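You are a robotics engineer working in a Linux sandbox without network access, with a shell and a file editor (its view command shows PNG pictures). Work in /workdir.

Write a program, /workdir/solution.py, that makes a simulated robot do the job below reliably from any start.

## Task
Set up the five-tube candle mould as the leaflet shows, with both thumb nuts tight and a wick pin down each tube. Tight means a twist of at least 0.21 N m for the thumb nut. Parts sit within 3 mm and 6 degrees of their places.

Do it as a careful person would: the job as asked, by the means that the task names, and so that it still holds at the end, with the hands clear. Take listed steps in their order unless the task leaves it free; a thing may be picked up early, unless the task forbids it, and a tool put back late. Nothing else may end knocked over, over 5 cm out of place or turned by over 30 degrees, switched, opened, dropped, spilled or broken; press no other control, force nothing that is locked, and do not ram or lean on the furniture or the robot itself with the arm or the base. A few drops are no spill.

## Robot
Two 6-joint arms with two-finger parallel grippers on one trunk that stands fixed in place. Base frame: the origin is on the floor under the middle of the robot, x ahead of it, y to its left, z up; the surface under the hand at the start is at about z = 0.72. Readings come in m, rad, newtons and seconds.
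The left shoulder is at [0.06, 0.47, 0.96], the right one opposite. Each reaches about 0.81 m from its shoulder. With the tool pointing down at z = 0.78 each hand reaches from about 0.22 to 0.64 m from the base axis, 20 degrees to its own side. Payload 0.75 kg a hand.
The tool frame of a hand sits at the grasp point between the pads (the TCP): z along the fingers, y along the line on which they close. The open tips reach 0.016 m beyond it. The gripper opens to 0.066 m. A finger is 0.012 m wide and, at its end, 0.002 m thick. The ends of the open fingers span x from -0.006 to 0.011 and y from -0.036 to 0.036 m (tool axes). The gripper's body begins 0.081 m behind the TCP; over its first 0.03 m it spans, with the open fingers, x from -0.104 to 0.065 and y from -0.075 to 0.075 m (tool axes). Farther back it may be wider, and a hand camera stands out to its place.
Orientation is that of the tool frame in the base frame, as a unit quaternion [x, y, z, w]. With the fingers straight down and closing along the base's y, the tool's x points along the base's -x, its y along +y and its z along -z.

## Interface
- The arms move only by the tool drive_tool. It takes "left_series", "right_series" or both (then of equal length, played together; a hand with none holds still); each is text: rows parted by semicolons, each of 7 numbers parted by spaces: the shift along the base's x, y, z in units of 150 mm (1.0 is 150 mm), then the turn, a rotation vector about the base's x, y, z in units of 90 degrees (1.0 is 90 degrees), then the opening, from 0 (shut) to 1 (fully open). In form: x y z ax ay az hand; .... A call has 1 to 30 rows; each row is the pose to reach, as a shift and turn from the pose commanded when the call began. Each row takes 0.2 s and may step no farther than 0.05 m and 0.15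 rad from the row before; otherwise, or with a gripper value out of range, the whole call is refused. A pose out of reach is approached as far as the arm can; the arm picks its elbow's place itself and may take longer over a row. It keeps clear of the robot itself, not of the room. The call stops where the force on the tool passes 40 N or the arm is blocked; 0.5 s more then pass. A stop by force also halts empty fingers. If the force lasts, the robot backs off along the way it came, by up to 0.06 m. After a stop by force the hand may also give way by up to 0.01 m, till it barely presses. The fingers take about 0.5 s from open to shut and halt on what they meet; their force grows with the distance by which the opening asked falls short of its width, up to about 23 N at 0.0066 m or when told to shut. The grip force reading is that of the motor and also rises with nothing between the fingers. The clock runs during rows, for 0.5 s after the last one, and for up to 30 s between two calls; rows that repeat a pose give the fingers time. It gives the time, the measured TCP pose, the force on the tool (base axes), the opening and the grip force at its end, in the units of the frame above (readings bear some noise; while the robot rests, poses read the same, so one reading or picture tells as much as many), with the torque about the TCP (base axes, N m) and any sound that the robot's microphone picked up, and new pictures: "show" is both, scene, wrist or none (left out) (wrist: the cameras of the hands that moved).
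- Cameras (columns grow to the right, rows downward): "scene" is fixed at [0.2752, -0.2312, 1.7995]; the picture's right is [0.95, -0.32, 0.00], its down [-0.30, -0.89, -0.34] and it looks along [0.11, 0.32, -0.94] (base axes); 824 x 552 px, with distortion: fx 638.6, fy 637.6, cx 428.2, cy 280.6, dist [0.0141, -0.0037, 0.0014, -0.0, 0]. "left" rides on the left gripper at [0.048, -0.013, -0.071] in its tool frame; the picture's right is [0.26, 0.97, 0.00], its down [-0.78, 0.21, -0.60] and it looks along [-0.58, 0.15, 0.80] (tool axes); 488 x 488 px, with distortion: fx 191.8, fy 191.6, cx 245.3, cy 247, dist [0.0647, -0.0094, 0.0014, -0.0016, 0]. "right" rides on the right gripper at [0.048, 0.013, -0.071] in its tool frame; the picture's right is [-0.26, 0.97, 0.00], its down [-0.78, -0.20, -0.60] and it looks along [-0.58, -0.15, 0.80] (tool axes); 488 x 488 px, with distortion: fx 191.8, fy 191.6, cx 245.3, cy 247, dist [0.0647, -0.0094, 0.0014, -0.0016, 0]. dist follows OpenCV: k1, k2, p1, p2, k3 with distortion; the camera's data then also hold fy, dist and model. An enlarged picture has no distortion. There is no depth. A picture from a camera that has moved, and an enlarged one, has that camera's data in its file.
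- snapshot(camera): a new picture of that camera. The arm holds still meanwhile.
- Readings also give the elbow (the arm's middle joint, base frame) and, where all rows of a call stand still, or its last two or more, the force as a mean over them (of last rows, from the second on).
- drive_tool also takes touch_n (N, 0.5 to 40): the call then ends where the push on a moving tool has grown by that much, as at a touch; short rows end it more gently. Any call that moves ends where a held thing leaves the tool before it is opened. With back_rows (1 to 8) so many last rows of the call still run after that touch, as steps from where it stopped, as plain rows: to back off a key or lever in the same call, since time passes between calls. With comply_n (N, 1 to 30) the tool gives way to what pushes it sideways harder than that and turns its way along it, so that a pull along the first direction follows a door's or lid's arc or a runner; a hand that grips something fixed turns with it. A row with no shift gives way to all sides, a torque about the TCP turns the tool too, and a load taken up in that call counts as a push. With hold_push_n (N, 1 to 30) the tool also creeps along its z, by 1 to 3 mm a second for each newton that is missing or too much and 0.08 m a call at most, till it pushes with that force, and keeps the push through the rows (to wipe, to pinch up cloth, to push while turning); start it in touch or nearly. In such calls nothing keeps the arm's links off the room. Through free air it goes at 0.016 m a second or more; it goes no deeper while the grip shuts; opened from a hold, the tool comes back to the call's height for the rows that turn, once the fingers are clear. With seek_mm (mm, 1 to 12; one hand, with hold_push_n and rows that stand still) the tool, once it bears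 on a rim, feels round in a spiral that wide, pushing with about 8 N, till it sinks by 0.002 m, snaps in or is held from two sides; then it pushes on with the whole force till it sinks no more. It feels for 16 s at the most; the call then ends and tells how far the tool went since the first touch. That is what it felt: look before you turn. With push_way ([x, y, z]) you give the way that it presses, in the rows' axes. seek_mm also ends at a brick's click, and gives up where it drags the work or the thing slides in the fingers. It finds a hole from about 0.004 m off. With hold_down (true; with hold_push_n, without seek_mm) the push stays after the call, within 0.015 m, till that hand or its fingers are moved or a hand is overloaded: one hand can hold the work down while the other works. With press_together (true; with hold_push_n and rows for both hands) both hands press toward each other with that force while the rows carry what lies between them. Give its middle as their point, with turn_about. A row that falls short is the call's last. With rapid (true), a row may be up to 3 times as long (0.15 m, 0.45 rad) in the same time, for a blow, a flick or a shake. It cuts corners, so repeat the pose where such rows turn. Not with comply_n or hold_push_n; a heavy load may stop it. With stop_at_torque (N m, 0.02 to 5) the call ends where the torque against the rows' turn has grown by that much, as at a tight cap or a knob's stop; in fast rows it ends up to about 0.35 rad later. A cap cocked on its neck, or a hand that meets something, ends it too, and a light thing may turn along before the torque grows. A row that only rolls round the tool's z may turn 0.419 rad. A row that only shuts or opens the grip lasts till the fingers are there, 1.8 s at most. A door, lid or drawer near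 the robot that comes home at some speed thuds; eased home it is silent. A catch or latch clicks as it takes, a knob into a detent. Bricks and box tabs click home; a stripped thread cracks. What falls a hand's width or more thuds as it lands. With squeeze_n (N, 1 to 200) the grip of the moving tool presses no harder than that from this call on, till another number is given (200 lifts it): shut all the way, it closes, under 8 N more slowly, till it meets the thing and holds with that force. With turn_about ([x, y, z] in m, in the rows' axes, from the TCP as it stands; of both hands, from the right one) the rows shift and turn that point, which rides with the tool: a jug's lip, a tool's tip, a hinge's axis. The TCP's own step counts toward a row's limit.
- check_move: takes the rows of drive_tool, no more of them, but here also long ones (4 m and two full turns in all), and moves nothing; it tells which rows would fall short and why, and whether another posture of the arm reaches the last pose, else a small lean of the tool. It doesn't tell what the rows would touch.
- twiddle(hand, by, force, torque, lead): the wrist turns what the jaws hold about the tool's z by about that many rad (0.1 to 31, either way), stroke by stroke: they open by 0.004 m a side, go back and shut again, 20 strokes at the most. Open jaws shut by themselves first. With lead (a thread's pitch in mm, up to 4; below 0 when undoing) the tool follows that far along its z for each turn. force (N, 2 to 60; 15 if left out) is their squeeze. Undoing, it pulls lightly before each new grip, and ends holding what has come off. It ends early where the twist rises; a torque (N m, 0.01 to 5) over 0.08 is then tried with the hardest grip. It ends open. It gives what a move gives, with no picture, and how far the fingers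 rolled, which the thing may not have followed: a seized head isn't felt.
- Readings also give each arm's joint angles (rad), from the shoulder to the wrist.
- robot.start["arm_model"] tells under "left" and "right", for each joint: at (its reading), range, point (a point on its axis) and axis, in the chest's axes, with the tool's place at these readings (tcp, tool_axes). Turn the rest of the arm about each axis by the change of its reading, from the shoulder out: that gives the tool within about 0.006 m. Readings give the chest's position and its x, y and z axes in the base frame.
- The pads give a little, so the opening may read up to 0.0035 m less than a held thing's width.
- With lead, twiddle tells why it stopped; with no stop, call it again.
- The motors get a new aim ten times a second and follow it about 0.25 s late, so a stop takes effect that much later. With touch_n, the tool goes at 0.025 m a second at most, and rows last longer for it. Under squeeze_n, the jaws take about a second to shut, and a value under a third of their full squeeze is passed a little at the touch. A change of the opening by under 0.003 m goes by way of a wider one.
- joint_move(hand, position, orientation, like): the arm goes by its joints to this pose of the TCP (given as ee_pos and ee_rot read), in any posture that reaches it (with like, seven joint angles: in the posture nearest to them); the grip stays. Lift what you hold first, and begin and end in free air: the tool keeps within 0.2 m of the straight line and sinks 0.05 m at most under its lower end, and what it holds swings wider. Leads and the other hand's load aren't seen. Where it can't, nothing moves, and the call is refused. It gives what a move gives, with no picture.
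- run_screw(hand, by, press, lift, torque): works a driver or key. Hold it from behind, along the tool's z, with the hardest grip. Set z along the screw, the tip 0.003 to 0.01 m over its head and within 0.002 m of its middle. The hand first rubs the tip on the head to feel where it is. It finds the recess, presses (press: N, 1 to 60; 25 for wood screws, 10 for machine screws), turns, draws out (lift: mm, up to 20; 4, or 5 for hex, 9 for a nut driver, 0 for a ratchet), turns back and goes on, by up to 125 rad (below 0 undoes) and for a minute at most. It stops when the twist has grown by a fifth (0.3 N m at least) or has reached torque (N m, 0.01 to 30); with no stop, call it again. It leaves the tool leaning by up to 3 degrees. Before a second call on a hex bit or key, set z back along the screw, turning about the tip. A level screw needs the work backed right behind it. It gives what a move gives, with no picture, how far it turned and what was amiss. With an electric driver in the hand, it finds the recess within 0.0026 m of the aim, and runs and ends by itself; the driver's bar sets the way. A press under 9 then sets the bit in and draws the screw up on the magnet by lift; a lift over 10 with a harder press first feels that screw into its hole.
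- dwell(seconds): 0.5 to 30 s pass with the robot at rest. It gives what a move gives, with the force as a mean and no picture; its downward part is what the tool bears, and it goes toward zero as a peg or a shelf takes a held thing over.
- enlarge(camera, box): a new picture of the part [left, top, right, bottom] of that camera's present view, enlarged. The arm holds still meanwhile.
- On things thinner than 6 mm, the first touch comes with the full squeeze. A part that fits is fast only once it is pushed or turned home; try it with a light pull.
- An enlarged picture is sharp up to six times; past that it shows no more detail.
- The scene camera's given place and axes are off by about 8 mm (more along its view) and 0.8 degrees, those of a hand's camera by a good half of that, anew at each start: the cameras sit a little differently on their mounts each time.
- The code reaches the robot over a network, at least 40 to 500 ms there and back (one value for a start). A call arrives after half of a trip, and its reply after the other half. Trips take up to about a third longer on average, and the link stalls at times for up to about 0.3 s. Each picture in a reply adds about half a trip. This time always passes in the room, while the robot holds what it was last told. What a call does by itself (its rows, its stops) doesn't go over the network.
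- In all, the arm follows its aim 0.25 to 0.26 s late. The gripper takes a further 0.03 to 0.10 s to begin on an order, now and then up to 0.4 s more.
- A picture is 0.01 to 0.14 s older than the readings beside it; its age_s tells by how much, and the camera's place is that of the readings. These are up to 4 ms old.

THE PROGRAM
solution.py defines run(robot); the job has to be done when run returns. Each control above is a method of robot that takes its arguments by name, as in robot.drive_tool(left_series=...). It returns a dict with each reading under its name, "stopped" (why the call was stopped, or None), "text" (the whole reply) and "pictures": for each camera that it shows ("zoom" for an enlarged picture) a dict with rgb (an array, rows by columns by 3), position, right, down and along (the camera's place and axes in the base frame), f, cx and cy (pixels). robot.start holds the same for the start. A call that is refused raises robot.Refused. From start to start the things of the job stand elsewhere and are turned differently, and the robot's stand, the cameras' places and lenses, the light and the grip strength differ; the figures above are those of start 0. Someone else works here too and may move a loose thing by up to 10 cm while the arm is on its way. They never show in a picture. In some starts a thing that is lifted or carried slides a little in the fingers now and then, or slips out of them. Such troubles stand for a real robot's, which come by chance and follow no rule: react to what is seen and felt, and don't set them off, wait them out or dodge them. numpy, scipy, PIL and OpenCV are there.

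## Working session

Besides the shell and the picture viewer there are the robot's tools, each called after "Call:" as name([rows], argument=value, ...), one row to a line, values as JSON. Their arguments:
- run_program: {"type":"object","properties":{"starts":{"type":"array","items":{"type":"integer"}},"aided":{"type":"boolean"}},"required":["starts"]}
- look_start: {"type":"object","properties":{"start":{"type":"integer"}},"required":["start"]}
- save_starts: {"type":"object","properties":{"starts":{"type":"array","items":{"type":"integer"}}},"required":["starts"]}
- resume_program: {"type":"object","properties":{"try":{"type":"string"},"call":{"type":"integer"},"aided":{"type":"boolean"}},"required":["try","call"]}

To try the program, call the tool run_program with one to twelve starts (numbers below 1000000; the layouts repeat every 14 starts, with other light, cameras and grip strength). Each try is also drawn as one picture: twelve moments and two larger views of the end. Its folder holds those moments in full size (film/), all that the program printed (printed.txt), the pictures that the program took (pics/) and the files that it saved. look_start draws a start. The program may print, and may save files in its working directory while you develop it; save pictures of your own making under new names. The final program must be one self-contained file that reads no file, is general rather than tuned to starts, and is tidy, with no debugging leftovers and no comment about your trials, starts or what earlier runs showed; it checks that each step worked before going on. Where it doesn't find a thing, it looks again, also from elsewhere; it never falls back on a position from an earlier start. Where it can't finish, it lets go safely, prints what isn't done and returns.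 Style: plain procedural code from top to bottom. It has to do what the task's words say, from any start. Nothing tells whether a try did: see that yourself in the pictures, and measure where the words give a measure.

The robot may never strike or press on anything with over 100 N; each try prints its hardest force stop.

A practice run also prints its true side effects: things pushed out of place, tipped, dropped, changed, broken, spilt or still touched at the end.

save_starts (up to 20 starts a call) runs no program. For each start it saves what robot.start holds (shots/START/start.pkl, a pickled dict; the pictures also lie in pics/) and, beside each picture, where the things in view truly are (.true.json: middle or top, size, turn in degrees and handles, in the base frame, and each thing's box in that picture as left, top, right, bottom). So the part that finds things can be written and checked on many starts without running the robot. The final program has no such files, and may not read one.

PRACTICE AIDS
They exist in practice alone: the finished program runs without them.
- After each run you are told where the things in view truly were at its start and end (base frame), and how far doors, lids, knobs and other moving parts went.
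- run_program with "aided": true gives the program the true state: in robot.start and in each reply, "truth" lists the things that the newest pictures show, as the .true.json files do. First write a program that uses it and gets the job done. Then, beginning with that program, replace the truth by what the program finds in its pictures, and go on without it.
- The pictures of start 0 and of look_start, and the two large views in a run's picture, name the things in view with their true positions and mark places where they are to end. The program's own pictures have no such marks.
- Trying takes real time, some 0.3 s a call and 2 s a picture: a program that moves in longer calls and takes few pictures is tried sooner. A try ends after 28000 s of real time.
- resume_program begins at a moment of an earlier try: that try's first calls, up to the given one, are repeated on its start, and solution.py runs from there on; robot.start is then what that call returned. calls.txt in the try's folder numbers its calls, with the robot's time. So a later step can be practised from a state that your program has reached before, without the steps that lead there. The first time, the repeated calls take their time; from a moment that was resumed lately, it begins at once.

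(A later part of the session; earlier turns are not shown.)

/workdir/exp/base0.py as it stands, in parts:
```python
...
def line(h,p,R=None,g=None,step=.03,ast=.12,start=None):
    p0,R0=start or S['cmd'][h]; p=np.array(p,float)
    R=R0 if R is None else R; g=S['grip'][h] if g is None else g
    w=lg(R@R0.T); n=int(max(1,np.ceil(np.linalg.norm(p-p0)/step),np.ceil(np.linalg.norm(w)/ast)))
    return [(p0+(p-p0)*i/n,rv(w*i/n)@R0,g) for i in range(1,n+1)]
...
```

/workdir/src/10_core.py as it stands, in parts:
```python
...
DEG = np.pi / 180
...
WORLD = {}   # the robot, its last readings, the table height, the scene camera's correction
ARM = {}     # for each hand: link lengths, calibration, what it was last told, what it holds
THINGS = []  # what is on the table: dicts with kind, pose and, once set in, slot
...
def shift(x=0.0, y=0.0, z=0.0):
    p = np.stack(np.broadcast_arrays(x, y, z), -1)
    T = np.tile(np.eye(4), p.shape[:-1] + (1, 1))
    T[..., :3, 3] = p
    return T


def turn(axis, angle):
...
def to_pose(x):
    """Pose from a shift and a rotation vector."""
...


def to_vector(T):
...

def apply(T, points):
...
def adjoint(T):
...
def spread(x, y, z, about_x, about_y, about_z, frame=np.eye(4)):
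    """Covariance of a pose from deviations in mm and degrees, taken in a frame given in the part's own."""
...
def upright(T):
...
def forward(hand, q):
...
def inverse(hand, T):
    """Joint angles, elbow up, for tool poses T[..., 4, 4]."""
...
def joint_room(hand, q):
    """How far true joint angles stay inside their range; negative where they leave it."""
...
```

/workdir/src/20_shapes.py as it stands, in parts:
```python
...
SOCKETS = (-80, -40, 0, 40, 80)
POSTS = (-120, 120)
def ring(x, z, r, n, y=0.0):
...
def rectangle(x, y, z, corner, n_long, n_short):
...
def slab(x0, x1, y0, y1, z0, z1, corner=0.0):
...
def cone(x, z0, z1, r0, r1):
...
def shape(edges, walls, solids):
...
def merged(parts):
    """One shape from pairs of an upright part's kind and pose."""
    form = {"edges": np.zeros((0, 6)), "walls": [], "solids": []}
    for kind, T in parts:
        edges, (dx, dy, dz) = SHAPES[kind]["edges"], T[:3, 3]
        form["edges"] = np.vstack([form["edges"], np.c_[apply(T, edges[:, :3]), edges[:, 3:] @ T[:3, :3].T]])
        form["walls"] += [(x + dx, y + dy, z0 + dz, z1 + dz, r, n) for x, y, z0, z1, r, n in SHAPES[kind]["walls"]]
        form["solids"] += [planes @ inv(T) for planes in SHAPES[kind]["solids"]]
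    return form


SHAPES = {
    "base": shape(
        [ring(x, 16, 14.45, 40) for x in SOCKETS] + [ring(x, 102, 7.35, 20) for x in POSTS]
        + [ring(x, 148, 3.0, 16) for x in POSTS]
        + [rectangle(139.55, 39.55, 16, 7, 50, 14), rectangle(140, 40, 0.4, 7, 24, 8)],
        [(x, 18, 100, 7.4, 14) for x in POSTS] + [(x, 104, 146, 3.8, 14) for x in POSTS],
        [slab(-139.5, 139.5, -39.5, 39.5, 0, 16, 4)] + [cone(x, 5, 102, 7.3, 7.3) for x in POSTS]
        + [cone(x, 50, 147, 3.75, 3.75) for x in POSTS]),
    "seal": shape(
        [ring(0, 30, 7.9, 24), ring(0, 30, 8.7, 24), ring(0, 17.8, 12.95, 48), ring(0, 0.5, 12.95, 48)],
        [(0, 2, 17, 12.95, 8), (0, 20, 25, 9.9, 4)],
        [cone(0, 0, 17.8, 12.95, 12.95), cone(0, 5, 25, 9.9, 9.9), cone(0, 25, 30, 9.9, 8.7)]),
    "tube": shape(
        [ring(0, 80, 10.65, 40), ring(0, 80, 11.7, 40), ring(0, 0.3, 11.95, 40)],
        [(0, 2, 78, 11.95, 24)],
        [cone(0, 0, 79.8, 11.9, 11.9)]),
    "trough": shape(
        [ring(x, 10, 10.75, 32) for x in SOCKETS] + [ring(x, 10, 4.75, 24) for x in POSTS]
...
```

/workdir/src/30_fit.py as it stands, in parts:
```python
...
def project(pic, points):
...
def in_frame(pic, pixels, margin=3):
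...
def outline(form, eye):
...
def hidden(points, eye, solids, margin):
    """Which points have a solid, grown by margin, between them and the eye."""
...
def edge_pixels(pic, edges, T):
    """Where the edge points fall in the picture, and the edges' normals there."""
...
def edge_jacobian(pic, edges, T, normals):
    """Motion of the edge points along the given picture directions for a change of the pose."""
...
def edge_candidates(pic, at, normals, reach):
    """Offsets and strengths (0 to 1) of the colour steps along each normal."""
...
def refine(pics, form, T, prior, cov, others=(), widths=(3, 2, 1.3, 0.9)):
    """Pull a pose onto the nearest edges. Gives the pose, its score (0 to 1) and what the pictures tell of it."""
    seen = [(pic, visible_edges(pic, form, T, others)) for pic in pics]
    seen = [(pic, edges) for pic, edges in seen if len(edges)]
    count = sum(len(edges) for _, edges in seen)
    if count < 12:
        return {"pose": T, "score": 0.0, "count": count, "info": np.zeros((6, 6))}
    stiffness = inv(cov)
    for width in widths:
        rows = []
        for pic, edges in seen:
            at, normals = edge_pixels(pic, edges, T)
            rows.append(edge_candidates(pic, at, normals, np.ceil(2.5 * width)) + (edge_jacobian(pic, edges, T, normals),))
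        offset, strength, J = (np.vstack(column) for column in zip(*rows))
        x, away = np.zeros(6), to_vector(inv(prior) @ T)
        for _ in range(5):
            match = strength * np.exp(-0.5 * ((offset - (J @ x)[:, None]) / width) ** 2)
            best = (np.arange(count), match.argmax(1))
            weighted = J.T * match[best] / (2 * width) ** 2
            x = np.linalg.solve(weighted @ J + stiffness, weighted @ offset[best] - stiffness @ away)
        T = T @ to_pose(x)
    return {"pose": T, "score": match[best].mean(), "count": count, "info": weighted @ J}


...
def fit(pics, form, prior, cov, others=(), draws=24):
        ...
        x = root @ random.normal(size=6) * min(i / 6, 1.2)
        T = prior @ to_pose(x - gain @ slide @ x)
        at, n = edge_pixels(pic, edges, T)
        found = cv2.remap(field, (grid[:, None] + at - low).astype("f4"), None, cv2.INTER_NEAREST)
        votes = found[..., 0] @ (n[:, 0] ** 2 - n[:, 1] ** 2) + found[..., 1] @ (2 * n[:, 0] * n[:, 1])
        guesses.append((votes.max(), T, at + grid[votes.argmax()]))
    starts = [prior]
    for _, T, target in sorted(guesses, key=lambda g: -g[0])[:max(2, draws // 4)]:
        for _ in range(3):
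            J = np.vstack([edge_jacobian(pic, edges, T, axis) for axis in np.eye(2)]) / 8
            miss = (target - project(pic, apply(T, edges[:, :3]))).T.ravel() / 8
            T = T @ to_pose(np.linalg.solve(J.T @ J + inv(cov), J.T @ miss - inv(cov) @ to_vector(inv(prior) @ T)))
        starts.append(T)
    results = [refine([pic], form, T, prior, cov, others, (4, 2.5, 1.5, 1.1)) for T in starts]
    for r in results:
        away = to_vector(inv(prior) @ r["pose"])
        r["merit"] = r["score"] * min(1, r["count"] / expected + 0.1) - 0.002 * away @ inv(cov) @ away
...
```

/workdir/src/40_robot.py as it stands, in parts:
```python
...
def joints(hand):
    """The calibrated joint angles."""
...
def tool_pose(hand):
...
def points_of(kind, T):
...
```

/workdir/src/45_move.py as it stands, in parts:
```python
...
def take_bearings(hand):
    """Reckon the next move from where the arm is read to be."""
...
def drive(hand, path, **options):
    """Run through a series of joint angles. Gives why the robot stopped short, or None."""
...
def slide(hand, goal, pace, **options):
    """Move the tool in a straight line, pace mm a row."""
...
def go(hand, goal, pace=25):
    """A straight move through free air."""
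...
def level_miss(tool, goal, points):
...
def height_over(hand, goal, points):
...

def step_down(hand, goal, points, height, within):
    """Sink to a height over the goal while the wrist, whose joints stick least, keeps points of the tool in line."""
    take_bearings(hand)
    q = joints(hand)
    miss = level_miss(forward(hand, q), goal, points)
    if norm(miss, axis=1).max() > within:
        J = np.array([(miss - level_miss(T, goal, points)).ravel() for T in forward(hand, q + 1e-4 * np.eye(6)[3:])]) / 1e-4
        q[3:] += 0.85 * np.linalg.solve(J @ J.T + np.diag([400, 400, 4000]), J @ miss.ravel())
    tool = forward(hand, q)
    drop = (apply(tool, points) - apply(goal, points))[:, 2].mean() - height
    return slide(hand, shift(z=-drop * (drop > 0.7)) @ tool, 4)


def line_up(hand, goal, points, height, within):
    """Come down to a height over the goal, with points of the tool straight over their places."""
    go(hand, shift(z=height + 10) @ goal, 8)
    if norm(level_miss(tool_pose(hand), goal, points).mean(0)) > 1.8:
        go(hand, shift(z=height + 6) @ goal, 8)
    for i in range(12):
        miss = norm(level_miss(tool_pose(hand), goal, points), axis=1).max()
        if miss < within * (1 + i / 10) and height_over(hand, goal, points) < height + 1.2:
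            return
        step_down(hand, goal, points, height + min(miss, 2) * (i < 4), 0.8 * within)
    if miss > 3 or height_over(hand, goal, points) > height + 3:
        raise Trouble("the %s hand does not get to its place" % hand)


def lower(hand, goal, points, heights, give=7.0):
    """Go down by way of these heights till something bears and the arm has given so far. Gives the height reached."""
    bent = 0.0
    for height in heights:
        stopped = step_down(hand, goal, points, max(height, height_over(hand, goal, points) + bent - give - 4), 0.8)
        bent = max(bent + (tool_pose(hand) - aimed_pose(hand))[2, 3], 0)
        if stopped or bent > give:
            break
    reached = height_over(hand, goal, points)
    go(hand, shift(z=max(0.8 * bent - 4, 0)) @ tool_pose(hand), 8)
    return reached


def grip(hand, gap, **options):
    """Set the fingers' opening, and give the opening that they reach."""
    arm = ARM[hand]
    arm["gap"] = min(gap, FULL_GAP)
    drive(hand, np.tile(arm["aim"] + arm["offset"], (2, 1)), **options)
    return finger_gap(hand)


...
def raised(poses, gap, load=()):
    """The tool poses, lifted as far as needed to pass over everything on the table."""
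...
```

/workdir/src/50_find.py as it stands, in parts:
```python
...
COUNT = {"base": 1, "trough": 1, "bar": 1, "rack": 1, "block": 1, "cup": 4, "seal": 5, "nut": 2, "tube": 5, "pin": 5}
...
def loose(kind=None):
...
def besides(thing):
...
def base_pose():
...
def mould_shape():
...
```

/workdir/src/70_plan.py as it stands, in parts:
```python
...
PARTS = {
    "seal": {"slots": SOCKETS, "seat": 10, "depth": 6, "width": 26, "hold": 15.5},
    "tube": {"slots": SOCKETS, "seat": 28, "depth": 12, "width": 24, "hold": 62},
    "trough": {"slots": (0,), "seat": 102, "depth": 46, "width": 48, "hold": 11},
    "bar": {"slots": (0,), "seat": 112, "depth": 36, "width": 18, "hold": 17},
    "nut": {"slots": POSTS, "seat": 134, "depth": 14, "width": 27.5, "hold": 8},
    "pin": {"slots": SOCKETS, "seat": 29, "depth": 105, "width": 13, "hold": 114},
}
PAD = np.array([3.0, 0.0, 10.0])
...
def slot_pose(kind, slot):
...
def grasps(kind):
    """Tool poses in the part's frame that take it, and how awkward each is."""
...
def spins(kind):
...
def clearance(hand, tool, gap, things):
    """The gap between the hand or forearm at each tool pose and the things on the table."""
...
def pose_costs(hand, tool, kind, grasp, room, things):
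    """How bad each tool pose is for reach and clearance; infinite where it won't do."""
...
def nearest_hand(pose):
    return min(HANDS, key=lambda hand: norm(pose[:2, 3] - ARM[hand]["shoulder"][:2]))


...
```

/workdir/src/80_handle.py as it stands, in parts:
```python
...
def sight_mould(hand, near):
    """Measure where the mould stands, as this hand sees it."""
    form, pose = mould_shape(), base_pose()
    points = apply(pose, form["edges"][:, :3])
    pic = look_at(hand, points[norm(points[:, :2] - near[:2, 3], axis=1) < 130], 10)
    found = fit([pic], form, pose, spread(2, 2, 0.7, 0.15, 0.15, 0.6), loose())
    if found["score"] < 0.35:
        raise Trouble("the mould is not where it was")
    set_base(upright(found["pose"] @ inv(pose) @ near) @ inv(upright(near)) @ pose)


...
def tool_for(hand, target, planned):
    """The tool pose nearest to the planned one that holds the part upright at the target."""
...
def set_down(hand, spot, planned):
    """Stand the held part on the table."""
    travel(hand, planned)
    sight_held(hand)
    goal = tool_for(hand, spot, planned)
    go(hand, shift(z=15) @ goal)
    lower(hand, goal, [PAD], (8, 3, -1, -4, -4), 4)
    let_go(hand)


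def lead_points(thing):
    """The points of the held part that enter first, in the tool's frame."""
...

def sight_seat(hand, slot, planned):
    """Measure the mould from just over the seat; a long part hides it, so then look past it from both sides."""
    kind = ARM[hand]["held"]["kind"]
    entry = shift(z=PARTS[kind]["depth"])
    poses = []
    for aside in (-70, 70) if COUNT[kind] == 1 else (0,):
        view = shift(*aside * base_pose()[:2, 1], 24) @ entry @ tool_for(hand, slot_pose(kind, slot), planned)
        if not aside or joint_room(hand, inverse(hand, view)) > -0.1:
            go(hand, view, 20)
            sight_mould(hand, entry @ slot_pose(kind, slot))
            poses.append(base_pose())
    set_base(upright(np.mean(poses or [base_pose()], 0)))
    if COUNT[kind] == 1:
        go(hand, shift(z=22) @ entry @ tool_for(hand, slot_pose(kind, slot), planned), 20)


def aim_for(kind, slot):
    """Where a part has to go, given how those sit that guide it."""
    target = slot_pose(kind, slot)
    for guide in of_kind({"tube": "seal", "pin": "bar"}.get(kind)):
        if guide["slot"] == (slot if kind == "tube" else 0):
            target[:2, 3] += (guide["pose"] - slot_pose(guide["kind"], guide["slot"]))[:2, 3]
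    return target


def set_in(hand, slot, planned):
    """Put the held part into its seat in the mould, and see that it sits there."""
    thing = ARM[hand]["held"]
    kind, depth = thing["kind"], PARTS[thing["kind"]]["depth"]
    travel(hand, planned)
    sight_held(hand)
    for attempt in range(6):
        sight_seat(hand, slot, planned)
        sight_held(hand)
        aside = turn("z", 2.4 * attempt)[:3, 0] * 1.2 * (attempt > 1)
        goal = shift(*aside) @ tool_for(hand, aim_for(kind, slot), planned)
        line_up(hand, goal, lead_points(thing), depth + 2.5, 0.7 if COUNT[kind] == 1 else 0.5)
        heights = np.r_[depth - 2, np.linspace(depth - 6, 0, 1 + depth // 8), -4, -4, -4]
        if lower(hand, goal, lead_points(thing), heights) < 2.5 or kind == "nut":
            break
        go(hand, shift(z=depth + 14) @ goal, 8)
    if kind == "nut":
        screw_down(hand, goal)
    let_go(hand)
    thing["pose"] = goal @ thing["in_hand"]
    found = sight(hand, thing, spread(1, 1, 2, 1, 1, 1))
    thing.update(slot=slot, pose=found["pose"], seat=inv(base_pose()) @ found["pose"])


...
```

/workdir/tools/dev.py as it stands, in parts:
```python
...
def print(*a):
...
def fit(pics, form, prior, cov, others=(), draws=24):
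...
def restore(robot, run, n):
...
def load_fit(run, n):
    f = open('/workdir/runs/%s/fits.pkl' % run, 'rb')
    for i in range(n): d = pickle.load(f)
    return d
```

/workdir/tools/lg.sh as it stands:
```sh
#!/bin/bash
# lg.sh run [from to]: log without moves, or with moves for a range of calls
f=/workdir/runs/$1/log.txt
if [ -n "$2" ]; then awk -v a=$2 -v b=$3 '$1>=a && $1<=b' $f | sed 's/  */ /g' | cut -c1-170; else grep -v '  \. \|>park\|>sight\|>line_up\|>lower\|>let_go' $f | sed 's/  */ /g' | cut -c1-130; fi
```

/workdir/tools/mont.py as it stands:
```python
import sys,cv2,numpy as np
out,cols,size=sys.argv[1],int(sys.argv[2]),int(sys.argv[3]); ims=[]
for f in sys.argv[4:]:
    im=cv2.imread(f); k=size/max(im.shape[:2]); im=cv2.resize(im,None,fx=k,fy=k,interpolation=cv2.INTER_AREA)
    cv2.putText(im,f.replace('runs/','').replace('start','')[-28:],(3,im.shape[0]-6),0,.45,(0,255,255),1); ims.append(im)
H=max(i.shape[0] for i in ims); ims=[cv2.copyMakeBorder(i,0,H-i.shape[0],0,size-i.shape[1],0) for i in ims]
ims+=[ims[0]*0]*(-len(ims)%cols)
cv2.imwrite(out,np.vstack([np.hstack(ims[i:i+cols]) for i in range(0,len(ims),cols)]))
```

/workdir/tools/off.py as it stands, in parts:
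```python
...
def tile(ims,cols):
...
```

View /workdir/v/m.jpg

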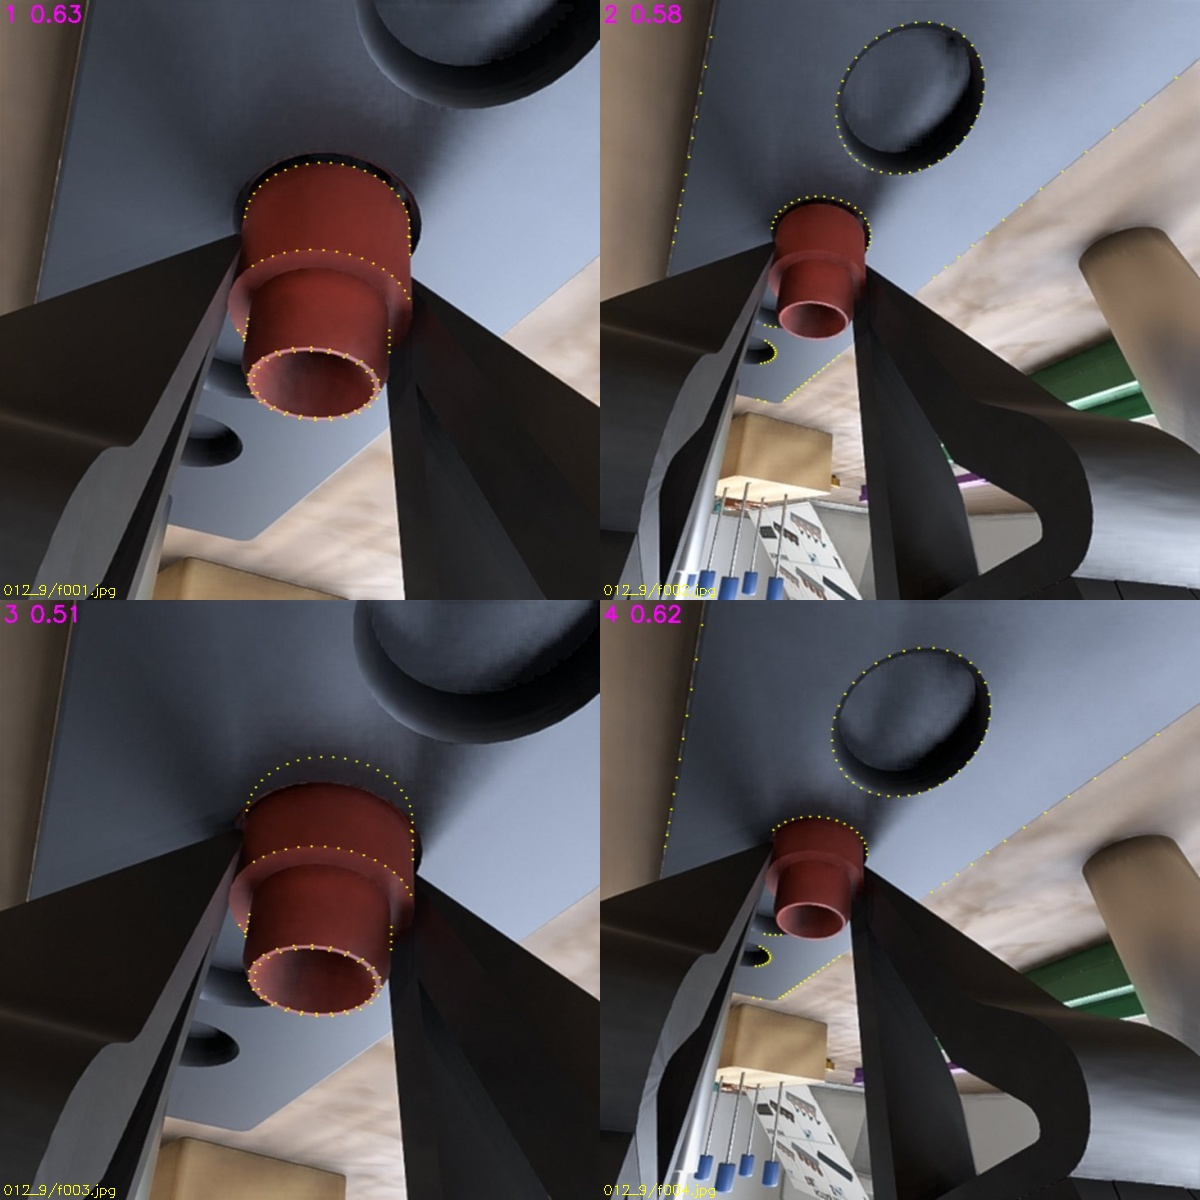

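```bash
cd /workdir && cat > tools/dims.py <<'EOF'
exec(open('/workdir/tools/off.py').read())
import scipy.sparse as sp, scipy.sparse.linalg as spl
# groups: name -> (function of params, initial params, free flags)
def wall(x,z0,z1,r,n,eye): return outline(dict(edges=np.zeros((0,6)),walls=[(x,0,z0,z1,r,n)]),eye)
G={'base':{'socket':(lambda p,e:np.vstack([ring(x,p[1],p[0],60) for x in SOCKETS]),[14.45,16],[1,0]),
           'plate':(lambda p,e:rectangle(p[0]+100,p[0],p[1],7,90,30),[39.55,16],[1,1]),
           'foot':(lambda p,e:rectangle(p[0]+100,p[0],p[1],7,40,12),[40,.4],[0,1]),
           'post':(lambda p,e:np.vstack([wall(x,18,100,p[0],20,e) for x in POSTS]),[7.4],[1]),
           'stud':(lambda p,e:np.vstack([wall(x,104,146,p[0],20,e) for x in POSTS]),[3.8],[1]),
           'shoulder':(lambda p,e:np.vstack([ring(x,p[1],p[0],20) for x in POSTS]),[7.35,102],[1,1]),
           'tip':(lambda p,e:np.vstack([ring(x,p[1],p[0],20) for x in POSTS]),[3,148],[1,1])},
   'seal':{'in':(lambda p,e:ring(0,p[1],p[0],40),[7.9,30],[1,1]),'out':(lambda p,e:ring(0,p[1],p[0],40),[8.7,30],[1,1]),
           'shoulder':(lambda p,e:ring(0,p[1],p[0],60),[12.95,17.8],[1,1]),'foot':(lambda p,e:ring(0,p[1],p[0],60),[12.95,.5],[1,1]),
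           'wall':(lambda p,e:wall(0,2,17,p[0],12,e),[12.95],[1]),'spigot':(lambda p,e:wall(0,20,25,p[0],6,e),[9.9],[1])},
   'tube':{'in':(lambda p,e:ring(0,p[1],p[0],60),[10.65,80],[1,1]),'out':(lambda p,e:ring(0,p[1],p[0],60),[11.7,80],[1,1]),
           'foot':(lambda p,e:ring(0,p[1],p[0],40),[11.95,.3],[1,1]),'wall':(lambda p,e:wall(0,2,78,p[0],40,e),[11.95],[1])}}
if os.path.exists('/workdir/tools/dims2.py'): exec(open('/workdir/tools/dims2.py').read())
P={(k,g):np.array(v[1],float) for k in G for g,v in G[k].items()}; IDX={}; n=0
for key in P: IDX[key]=n; n+=len(P[key])
def records(runs):
    for r in runs:
        f=open(r+'/fits.pkl','rb'); i=0
        while 1:
            try: d=pickle.load(f)
            except EOFError: break
            i+=1; d['id']=(r,i); yield d
def kind_of(form):
    for k,s in SHAPES.items():
        if s['edges'].shape==form['edges'].shape and np.abs(s['edges']-form['edges']).max()<3: return k
R=[]
for d in records(sys.argv[1:]):
    k=kind_of(d['form']); pic=d['pic']; T=d['result']['pose']
    if 'tool' not in pic or d['result']['score']<0.33 or not d['form']['solids']: continue
    rec=dict(pic=pic,T=T,prior=T,others=[o for o in d['others']],parts=[[k or 'base',np.eye(4)]],cov=spread(5,5,5,.25,.25,3))
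    if k is None:
        for kk,S in d['form'].get('parts',[])[1:]: rec['parts'].append([kk,shift(z=PARTS[kk]['seat']-S[2,3])@upright(S)])
        if 'parts' not in d['form']:
          for x,y,z0,z1,r,m in d['form']['walls']:
            if r==12.95: rec['parts'].append(['seal',shift(x,y,10)])
            if r==11.95: rec['parts'].append(['tube',shift(x,y,28)])
    for o in rec['others']:
        if o.get('slot') is None and 'in_hand' in o and o['pose'][2,3]>760: o['pose']=pic['tool']@o['in_hand']
    if k in G and k!='base' and not d['others']: rec['cov']=spread(5,5,5,.6,.6,3)
    if all(p[0] in G for p in rec['parts']): R.append(rec)
print(len(R),'records')
for it,width in enumerate((2.5,2,1.5,1.5,1.2,1.2)):
    rows=[];cols=[];vals=[];rhs=[];m=0;c=n;stat={key:[] for key in P}
    def add(J,cc,b):
        global m
        rows.append(np.repeat(np.arange(len(J))+m,len(cc))); cols.append(np.tile(cc,len(J))); vals.append(J.ravel()); rhs.append(b); m+=len(J)
    for rec in R:
        pic=rec['pic']; eye=pic['pose'][:3,3]; rec['c']=c; c+=6+5*(len(rec['parts'])-1)
        L=inv(np.linalg.cholesky(rec['cov'])); add(L,np.arange(6)+rec['c'],-L@to_vector(inv(rec['prior'])@rec['T']))
        for j,(k,S) in enumerate(rec['parts']):
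            T=rec['T']@S; e=apply(inv(T),eye); own=rec['c']+6+5*(j-1)+np.arange(5)
            if j: add(np.diag([.2,.2,200,200,20]),own,np.r_[0,0,-200*to_vector(inv(upright(S))@S)[3:5],0])
            for g,(fn,_,free) in G[k].items():
                p=P[k,g]; E=fn(p,e)
                if (j,g) not in rec:
                    ok=in_frame(pic,project(pic,apply(T,E[:,:3])))&~hidden(E[:,:3],e,SHAPES[k]['solids'],-.15)
                    for pose,so,ma in pic['screens']+[(t['pose'],SHAPES[t['kind']]['solids'],.6) for t in rec['others']]+[(rec['T']@S2,SHAPES[k2]['solids'],.3) for j2,(k2,S2) in enumerate(rec['parts']) if j2!=j]:
                        if ok.any(): ok&=~hidden(apply(inv(pose)@T,E[:,:3]),apply(inv(pose),eye),so,ma)
                    rec[j,g]=ok
                ok=rec[j,g]
                if not ok.any(): continue
                E=E[ok]; at,nn=edge_pixels(pic,E,T); off,st=edge_candidates(pic,at,nn,np.ceil(2.5*width))
                mt=st*np.exp(-.5*(off/width)**2); b=(np.arange(len(E)),mt.argmax(1)); w=np.sqrt(mt[b]); stat[k,g]+=list(mt[b])
                Jl=edge_jacobian(pic,E,T,nn); Jp=np.array([((fn(p+.01*np.eye(len(p))[i],e)[ok]-E)[:,:3]*Jl[:,:3]).sum(1)/.01 for i in range(len(p))]).T*free
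                J=np.c_[Jp,Jl@adjoint(inv(S))]; cc=np.r_[IDX[k,g]+np.arange(len(p)),rec['c']+np.arange(6)]
                if j: J=np.c_[J,Jl[:,[0,1,3,4,5]]]; cc=np.r_[cc,own]
                add(J*w[:,None],cc,off[b]*w)
        pic.pop('smooth',None)
    add(np.eye(n)*3,np.arange(n),np.zeros(n))
    A=sp.csr_matrix((np.concatenate(vals),(np.concatenate(rows),np.concatenate(cols))),(m,c)); x=spl.spsolve((A.T@A).tocsc(),A.T@np.concatenate(rhs))
    for key in P: P[key]+=x[IDX[key]:IDX[key]+len(P[key])]
    for rec in R:
        rec['T']=rec['T']@to_pose(x[rec['c']:rec['c']+6])
        for j,p in enumerate(rec['parts'][1:]): p[1]=p[1]@to_pose(np.insert(x[rec['c']+6+5*j:][:5],2,0))
for key in P:
    if stat[key]: print(key,P[key],'n',len(stat[key]),'match %.2f'%np.mean(stat[key]))
for k in G:
    d=[norm(r['T'][:3,3]-r['pic']['pose'][:3,3])-norm(r['prior'][:3,3]-r['pic']['pose'][:3,3]) for r in R if r['parts'][0][0]==k and norm(r['T'][:3,3]-r['pic']['pose'][:3,3])<260]
    if d: print(k,'distance change %.2f sd %.2f'%(np.mean(d),np.std(d)))
EOF
time python3 tools/dims.py runs/011_start*
```

```text
224 records
('base', 'socket') [14.37 16.  ] n 18988 match 0.71
('base', 'plate') [39.44 16.11] n 14166 match 0.64
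('base', 'foot') [40.    1.37] n 1908 match 0.48
('base', 'post') [7.35] n 4447 match 0.69
('base', 'stud') [3.81] n 3668 match 0.69
('base', 'shoulder') [  7.43 101.61] n 1642 match 0.74
('base', 'tip') [  2.99 146.94] n 1715 match 0.67
('seal', 'in') [ 7.94 28.95] n 4833 match 0.70
('seal', 'out') [ 8.58 28.92] n 4860 match 0.67
('seal', 'shoulder') [12.96 16.92] n 5680 match 0.64
('seal', 'foot') [12.96 -0.04] n 1865 match 0.68
('seal', 'wall') [12.96] n 2312 match 0.69
('seal', 'spigot') [9.76] n 1502 match 0.56
('tube', 'in') [10.6  79.82] n 2423 match 0.80
('tube', 'out') [11.54 79.82] n 2348 match 0.78
('tube', 'foot') [11.91  0.8 ] n 716 match 0.57
('tube', 'wall') [11.85] n 2946 match 0.62
base distance change -0.15 sd 0.39
seal distance change -1.20 sd 0.19
tube distance change -1.01 sd 0.17
real	0m8.247s
user	0m7.690s
sys	0m0.513s
```

```bash
cd /workdir && python3 - <<'EOF'
s=open('tools/dims.py').read()
s=s.replace("add(np.diag([.2,.2,200,200,20]),own,np.r_[0,0,-200*to_vector(inv(upright(S))@S)[3:5],0])","add(np.diag([4,4,400,400,20]),own,np.r_[4*apply(inv(S),[40*round(S[0,3]/40),0,S[2,3]])[:2],-400*to_vector(inv(upright(S))@S)[3:5],0])")
s=s.replace("(2.5,2,1.5,1.5,1.2,1.2)","(2.5,2,1.5,1.5,1.2,1.2,1.2,1.2)")
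open('tools/dims.py','w').write(s)
EOF
python3 tools/dims.py runs/011_start* runs/009_start24 runs/008_start24; python3 -c "
import json
for t in json.load(open('shots/0/pics/000_scene.true.json'))[:30] if isinstance(json.load(open('shots/0/pics/000_scene.true.json')),list) else json.load(open('shots/0/pics/000_scene.true.json'))['things']: print(t['name'],t['centre'],t.get('size'))
" | sort -u -k1,2
```

```text
276 records
('base', 'socket') [14.38 16.  ] n 23971 match 0.70
('base', 'plate') [39.44 16.15] n 17830 match 0.62
('base', 'foot') [40.    1.38] n 2491 match 0.46
('base', 'post') [7.35] n 5710 match 0.69
('base', 'stud') [3.81] n 4730 match 0.68
('base', 'shoulder') [  7.42 101.63] n 2108 match 0.74
('base', 'tip') [  2.99 146.95] n 2211 match 0.68
('seal', 'in') [ 7.98 28.38] n 5744 match 0.69
('seal', 'out') [ 8.63 28.36] n 5776 match 0.66
('seal', 'shoulder') [13.04 16.27] n 6903 match 0.63
('seal', 'foot') [13.04 -0.78] n 2124 match 0.67
('seal', 'wall') [13.03] n 2826 match 0.68
('seal', 'spigot') [9.82] n 1800 match 0.55
('tube', 'in') [10.68 78.92] n 3159 match 0.77
('tube', 'out') [11.63 78.93] n 3037 match 0.77
('tube', 'foot') [11.99 -0.69] n 886 match 0.54
('tube', 'wall') [11.95] n 3690 match 0.60
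base distance change -0.17 sd 0.37
seal distance change -1.17 sd 0.21
tube distance change -1.13 sd 0.20
mould base [0.51, 0.097, 0.794] [0.28, 0.08, 0.148]
mould tube [0.714, 0.343, 0.76] [0.024, 0.024, 0.08]
pouring trough [0.604, 0.096, 0.731] [0.27, 0.048, 0.022]
tip seal [0.51, 0.387, 0.735] [0.026, 0.026, 0.03]
wick pin [0.524, -0.13, 0.785] [0.013, 0.013, 0.123]
```

```bash
cd /workdir && cat > tools/ed.py <<'EOF'
def sub(f,a,b):
    f='/workdir/src/'+f; s=open(f).read(); assert a in s,(f,a); open(f,'w').write(s.replace(a,b))
def block(f,start,end,new):
    f='/workdir/src/'+f; s=open(f).read(); a=s.index(start); b=s.index(end,a+1) if end else len(s); open(f,'w').write(s[:a]+new+s[b:])
EOF
python3 - <<'EOF'
exec(open('tools/ed.py').read())
block('20_shapes.py','    "base": shape(','    "trough": shape(','''    "base": shape(
        [ring(x, 16, 14.38, 40) for x in SOCKETS] + [ring(x, 101.6, 7.42, 20) for x in POSTS]
        + [ring(x, 147, 3.0, 16) for x in POSTS]
        + [rectangle(139.44, 39.44, 16.1, 7, 50, 14), rectangle(140, 40, 1.2, 7, 24, 8)],
        [(x, 18, 100, 7.35, 14) for x in POSTS] + [(x, 104, 145, 3.8, 14) for x in POSTS],
        [slab(-139.4, 139.4, -39.4, 39.4, 0, 16, 4)] + [cone(x, 5, 101.6, 7.3, 7.3) for x in POSTS]
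        + [cone(x, 50, 146, 3.75, 3.75) for x in POSTS]),
    "seal": shape(
        [ring(0, 30, 7.96, 24), ring(0, 30, 8.6, 24), ring(0, 17.95, 13, 48), ring(0, 0.95, 13, 48)],
        [(0, 2, 17, 13, 8), (0, 20, 25, 9.8, 4)],
        [cone(0, 0, 17.9, 13, 13), cone(0, 5, 25, 9.8, 9.8), cone(0, 25, 30, 9.8, 8.6)]),
    "tube": shape(
        [ring(0, 80, 10.68, 40), ring(0, 80, 11.63, 40), ring(0, 0.4, 12, 40)],
        [(0, 2, 78, 11.95, 24)],
        [cone(0, 0, 79.8, 11.9, 11.9)]),
''')
sub('20_shapes.py','"walls": [], "solids": []}','"walls": [], "solids": [], "parts": parts}')
sub('70_plan.py','"seat": 10, "depth": 6,','"seat": 8.8, "depth": 7,')
sub('70_plan.py','"seat": 28,','"seat": 26.9,')
sub('70_plan.py','"seat": 102, "depth": 46','"seat": 101.6, "depth": 45.5')
sub('70_plan.py','"seat": 112, "depth": 36','"seat": 111.6, "depth": 35.5')
sub('70_plan.py','"seat": 134, "depth": 14','"seat": 133.6, "depth": 13.5')
sub('70_plan.py','"seat": 29,','"seat": 28.6,')
sub('30_fit.py','''    stiffness = inv(cov)
    for width in widths:
''','''    stiffness = inv(cov)
    pic, edges = seen[0]
    shape_doubt = 0.13 * pic["f"] / np.median(norm(apply(inv(pic["pose"]) @ T, edges[:, :3]), axis=1))
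    for width in np.hypot(widths, shape_doubt):
''')
sub('80_handle.py','''    form, pose = mould_shape(), base_pose()
''','''    form, pose, held = mould_shape(), base_pose(), ARM[hand]["held"]
    if held:
        held["pose"] = tool_pose(hand) @ held["in_hand"]
''')
block('45_move.py','def step_down','def line_up','''def wrist_turn(hand, q, points, wanted):
    """The turn of the wrist joints alone that moves points of the tool sideways as wanted."""
    J = np.array([level_miss(forward(hand, q), T, points).ravel() for T in forward(hand, q + 1e-4 * np.eye(6)[3:])]) / 1e-4
    return np.r_[0, 0, 0, np.linalg.solve(J @ J.T + np.diag([400, 400, 4000]), J @ np.ravel(wanted))]


def step_down(hand, goal, points, height, within):
    """Sink to a height over the goal while the wrist, whose joints stick least, keeps points of the tool in line."""
    take_bearings(hand)
    q = joints(hand)
    miss = level_miss(forward(hand, q), goal, points)
    if norm(miss, axis=1).max() > within:
        q += 0.85 * wrist_turn(hand, q, points, miss)
    tool = forward(hand, q)
    drop = (apply(tool, points) - apply(goal, points))[:, 2].mean() - height
    return slide(hand, shift(z=-drop * (drop > 0.7)) @ tool, 4)


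''')
block('45_move.py','def lower','def grip(','''def wiggle(hand, points, radius):
    """Move points of the tool once round a small circle; the second of two lags, so that the part also swivels."""
    take_bearings(hand)
    q = joints(hand)
    path = []
    for i, size in enumerate(radius * np.r_[0.5, np.ones(9), 0.5, 0]):
        angles = i * np.pi / 4 + radius * (1 + np.arange(len(points)))
        path.append(q + wrist_turn(hand, q, points, size * np.c_[np.cos(angles), np.sin(angles)]))
    return drive(hand, np.array(path))


def lower(hand, goal, points, free=(0, 0)):
    """Ease down to the goal, faster between the free heights, and wiggle where the part catches.

    The soft arm presses with about 1 N for each mm that it is bent. Gives the height reached.
    """
    height, bent, radius = height_over(hand, goal, points), 0.0, 1.5
    while height > -8 and (bent < 4 or height > 2.2 and radius < 5):
        if bent < 4:
            step = 12 if free[0] + 12 < height < free[1] and bent < 1.5 else min(4, 6 - bent)
            stopped = step_down(hand, goal, points, height - step, 0.7 if bent < 1.5 else np.inf)
        else:
            step, stopped = 0, wiggle(hand, points, radius)
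            radius += 0.7
        sunk = height - height_over(hand, goal, points)
        height, bent = height - sunk, max(bent + step - sunk, 0)
        if sunk > 2.5:
            bent, radius = min(bent, max(step - sunk, 0)), 1.5
        if stopped:
            break
    return height


''')
sub('80_handle.py','''        heights = np.r_[depth - 2, np.linspace(depth - 6, 0, 1 + depth // 8), -4, -4, -4]
        if lower(hand, goal, lead_points(thing), heights) < 2.5 or kind == "nut":''','''        if lower(hand, shift(z=8 * (kind == "nut")) @ goal, lead_points(thing), (10, depth - 4)) < 2.5 or kind == "nut":''')
sub('80_handle.py','''        aside = turn("z", 2.4 * attempt)[:3, 0] * 1.2 * (attempt > 1)
        goal = shift(*aside) @ tool_for''','''        goal = tool_for''')
sub('80_handle.py','for attempt in range(6)','for _ in range(3)')
sub('80_handle.py','''    go(hand, shift(z=15) @ goal)
    lower(hand, goal, [PAD], (8, 3, -1, -4, -4), 4)''','''    go(hand, shift(z=12) @ goal)
    lower(hand, goal, [PAD])''')
EOF
cat > tools/refit.py <<'EOF'
exec(open('/workdir/tools/dims.py').read().split("R=[]")[0])
S={}
for d in records(sys.argv[1:]):
    k=kind_of(d['form']); pic=d['pic']
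    if 'tool' not in pic or not k or k=='base' and d['draws']>30: continue
    r=fit([pic],SHAPES[k],d['prior'],d['cov'],d['others'],d['draws'])
    key=k+('' if d['others'] else ' held'); S.setdefault(key,[]).append(r['score'])
    if d['others'] and r['pose'][2,3]<725: S.setdefault(k+' z',[]).append(r['pose'][2,3]-([o['pose'][2,3] for o in d['others'] if o['kind']=='base']+[720])[0])
    if r['score']<.45: print(d['id'],key,'%.2f -> %.2f'%(d['result']['score'],r['score']))
for k in sorted(S): print(k,len(S[k]),np.percentile(S[k],[0,10,50,90,100]))
EOF
python3 tools/refit.py runs/011_start*; tools/lg.sh 011_start4 | grep -B4 PRINT;  tools/lg.sh 011_start7 | grep -B2 PRINT
```

```text
('runs/011_start24', 25) base 0.45 -> 0.44
('runs/011_start4', 28) seal 0.00 -> 0.00
('runs/011_start4', 34) seal 0.33 -> 0.35
('runs/011_start4', 47) seal 0.00 -> 0.00
('runs/011_start9', 25) base 0.44 -> 0.44
('runs/011_start9', 37) seal 0.09 -> 0.10
bar 4 [0.71 0.72 0.77 0.8  0.81]
bar held 2 [0.57 0.59 0.68 0.76 0.78]
bar z 4 [-2.9  -2.82 -2.02 -1.29 -1.25]
base 9 [0.44 0.44 0.57 0.6  0.6 ]
base z 9 [0.18 0.36 0.55 0.89 1.44]
seal 52 [0.   0.51 0.63 0.74 0.8 ]
seal held 48 [0.53 0.6  0.66 0.74 0.79]
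seal z 36 [-2.18 -1.99 -1.07  0.06  2.53]
trough 2 [0.6  0.6  0.61 0.61 0.61]
trough held 1 [0.68 0.68 0.68 0.68 0.68]
trough z 2 [-0.76 -0.76 -0.73 -0.71 -0.7 ]
tube 20 [0.63 0.67 0.7  0.73 0.74]
tube held 13 [0.58 0.7  0.71 0.73 0.74]
tube z 14 [-1.93 -1.7  -1.28 -0.7  -0.52]
 85 175.5 fit f027 score 0.64 n 103 d [ 0.6 0.2 -1.2 -0. 0. -0. ]
 85 175.5 STEP seal
 85 175.5 >take left seal@[283. 385. 720.] [286.3 383.9 745.8]/0
 89 185.0 fit f028 score 0.00 n 135 d [ 0. 0. 0. -0. -0. -0.]
 89 185.0 PRINT Trouble: the seal is not where it was
--
 188 343.5 fit f046 score 0.63 n 114 d [ 0.3 -0.2 -0.9 -0.2 -0. -0. ]
 188 343.5 STEP seal
 188 343.5 >take left seal@[360. 354. 724.] [363.3 360.4 747.8]/24
 192 354.5 fit f047 score 0.00 n 132 d [ 0. 0. 0. 0. -0. -0.]
 192 354.5 PRINT Trouble: the seal is not where it was
--
 427 729.7 >set_in left 0 [340.6 103.1 845.9]/21
 430 735.4 fit f089 score 0.67 n 237 d [ 0. -0. -0.4 0.1 0.3 -0.2]
 432 738.1 fit f090 score 0.58 n 414 d [ 0.6 0.6 0.8 0. -0. -0. ]
 434 741.5 fit f091 score 0.10 n 918 d [-0.1 -0.2 -0.4 0. -0. -0.2]
 434 741.5 PRINT Trouble: the mould is not where it was
 336 557.9 fit f071 score 0.57 n 125 d [ 0.3 0.4 0.5 0.3 -0.1 0. ]
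 338 560.8 fit f072 score 0.34 n 697 d [ 0.3 -0. -0. -0. -0. -0.1]
 338 560.8 PRINT Trouble: the mould is not where it was
```

```bash
cd /workdir && python3 tools/mont.py v/m.jpg 3 500 runs/011_start4/f0{28,34,47,90,91}.jpg runs/011_start7/f072.jpg
```

```text
(no output)
```

View /workdir/v/m.jpg

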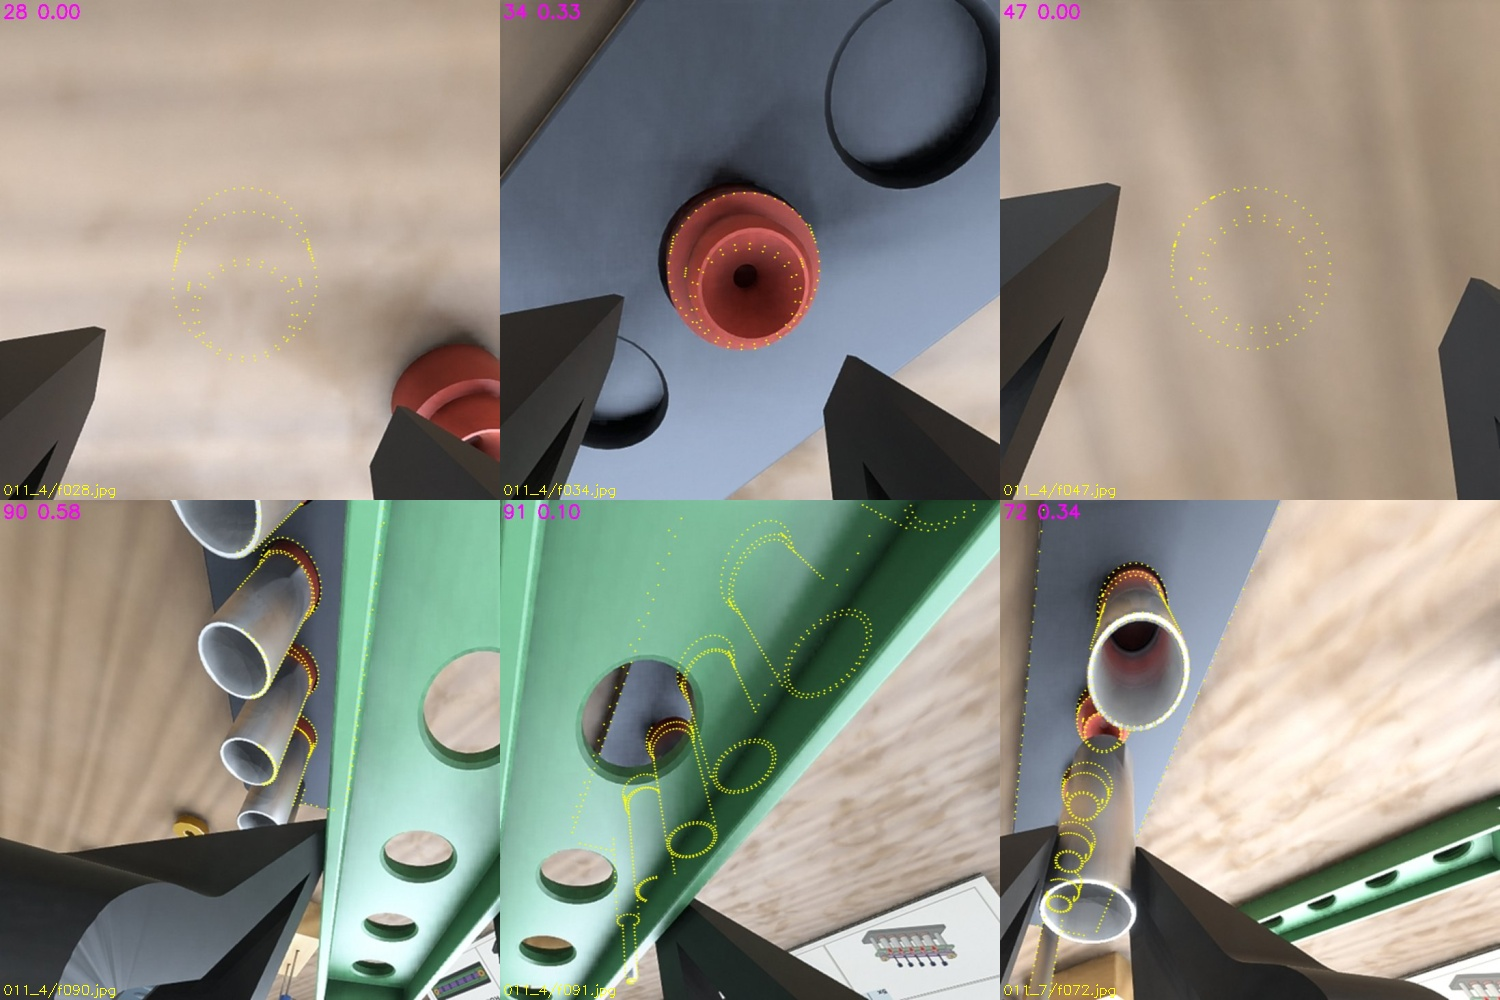

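```bash
cd /workdir && python3 - <<'EOF'
exec(open('tools/ed.py').read())
block('20_shapes.py','    "base": shape(','    "seal": shape(','''    "base": shape(
        [ring(x, 17.05, 14.38, 40) for x in SOCKETS] + [ring(x, 102.65, 7.42, 20) for x in POSTS]
        + [ring(x, 148, 3.0, 16) for x in POSTS]
        + [rectangle(139.44, 39.44, 17.15, 7, 50, 14), rectangle(140, 40, 2.3, 7, 24, 8)],
        [(x, 19, 101, 7.35, 14) for x in POSTS] + [(x, 105, 146, 3.8, 14) for x in POSTS],
        [slab(-139.4, 139.4, -39.4, 39.4, 0, 17, 4)] + [cone(x, 5, 102.6, 7.3, 7.3) for x in POSTS]
        + [cone(x, 50, 147, 3.75, 3.75) for x in POSTS]),
''')
sub('70_plan.py','"seat": 8.8,','"seat": 10,')
sub('70_plan.py','"seat": 26.9,','"seat": 28,')
sub('70_plan.py','"seat": 101.6,','"seat": 102.6,')
sub('70_plan.py','"seat": 111.6,','"seat": 112.6,')
sub('70_plan.py','"seat": 133.6,','"seat": 134.6,')
sub('70_plan.py','"seat": 28.6,','"seat": 29.6,')
block('80_handle.py','def sight_seat','def aim_for','''def sight_seat(hand, slot, planned):
    """Measure the mould from just over the seat; a long part hides it, so then look past that from the side."""
    kind = ARM[hand]["held"]["kind"]
    entry = shift(z=PARTS[kind]["depth"])
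    over = shift(z=22) @ entry @ tool_for(hand, slot_pose(kind, slot), planned)
    if COUNT[kind] == 1:
        eye = (inv(base_pose()) @ over @ ARM[hand]["mount"])[1, 3]
        go(hand, shift(*-np.sign(eye) * max(110 - 2.5 * abs(eye), 0) * base_pose()[:2, 1]) @ over, 20)
    else:
        go(hand, over, 20)
    sight_mould(hand, entry @ slot_pose(kind, slot))
    if COUNT[kind] == 1:
        go(hand, over, 20)


''')
EOF
cat > /tmp/t.py <<'EOF'
exec(open('/workdir/tools/off.py').read())
st=pickle.load(open('runs/011_start24/state0230.pkl','rb')); ARM.update(st['ARM']); THINGS[:]=st['THINGS']; WORLD.update(st['WORLD'])
th=loose('seal')[0]; print(th['pose'][:3,3],[t['pose'][:3,3].round() for t in loose('tube')], {k:ARM['left'][k] for k in ('upper','fore','hand','crook')})
poses,aw=grasps('seal')
for g in poses:
    tool=th['pose']@spins('seal')@g; hand='left'; gap=40
    high=raised(tool,gap,points_of('seal',inv(g))); q,qh=inverse(hand,tool),inverse(hand,shift(z=10)@high)
    r=np.minimum(joint_room(hand,q),joint_room(hand,qh)); ok=r>.02
    print('%.0f'%(np.arcsin(g[0,2])/DEG),'low %.2f high %.2f'%(joint_room(hand,q).max(),joint_room(hand,qh).max()),clearance(hand,tool[ok],gap,besides(th)) if ok.any() else '', pose_costs(hand,shift(z=3)@slot_pose('seal',0)@spins('seal')@g,'seal',g,7,besides(th)).min())
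EOF
python3 /tmp/t.py
```

```text
[746.68 266.16 719.99] [array([551., 344., 720.]), array([480., 473., 720.]), array([609., 486., 721.]), array([335., 351., 720.]), array([748., 332., 720.])] {'upper': np.float64(305.8070633585823), 'fore': np.float64(300.0508790188757), 'hand': np.float64(199.7461639181089), 'crook': np.float64(0.19585846179726607)}
48 low -0.01 high 0.30  8.352866310232335
42 low -0.05 high 0.21  5.2418394435204885
36 low -0.15 high -0.22  5.194157731715074
30 low -0.27 high -0.22  4.820437748192175
24 low -0.26 high -0.22  4.285502255382149
18 low -0.25 high -0.22  4.055239392291455
12 low -0.24 high -0.22  3.5543558808131324
6 low -0.24 high -0.22  3.0009258156447967
0 low -0.24 high -0.22  2.123883553127432
-6 low -0.24 high -0.22  2.9588194468995113
-12 low -0.24 high -0.22  3.790276837951037
-18 low -0.25 high -0.22  4.016237852773892
-24 low -0.26 high -0.22  4.713328807831815
-30 low -0.27 high -0.22  5.792157562650308
-36 low -0.11 high -0.11  5.161521718211333
-42 low -0.04 high 0.20  10.167861620329539
-48 low -0.00 high 0.29  inf
```

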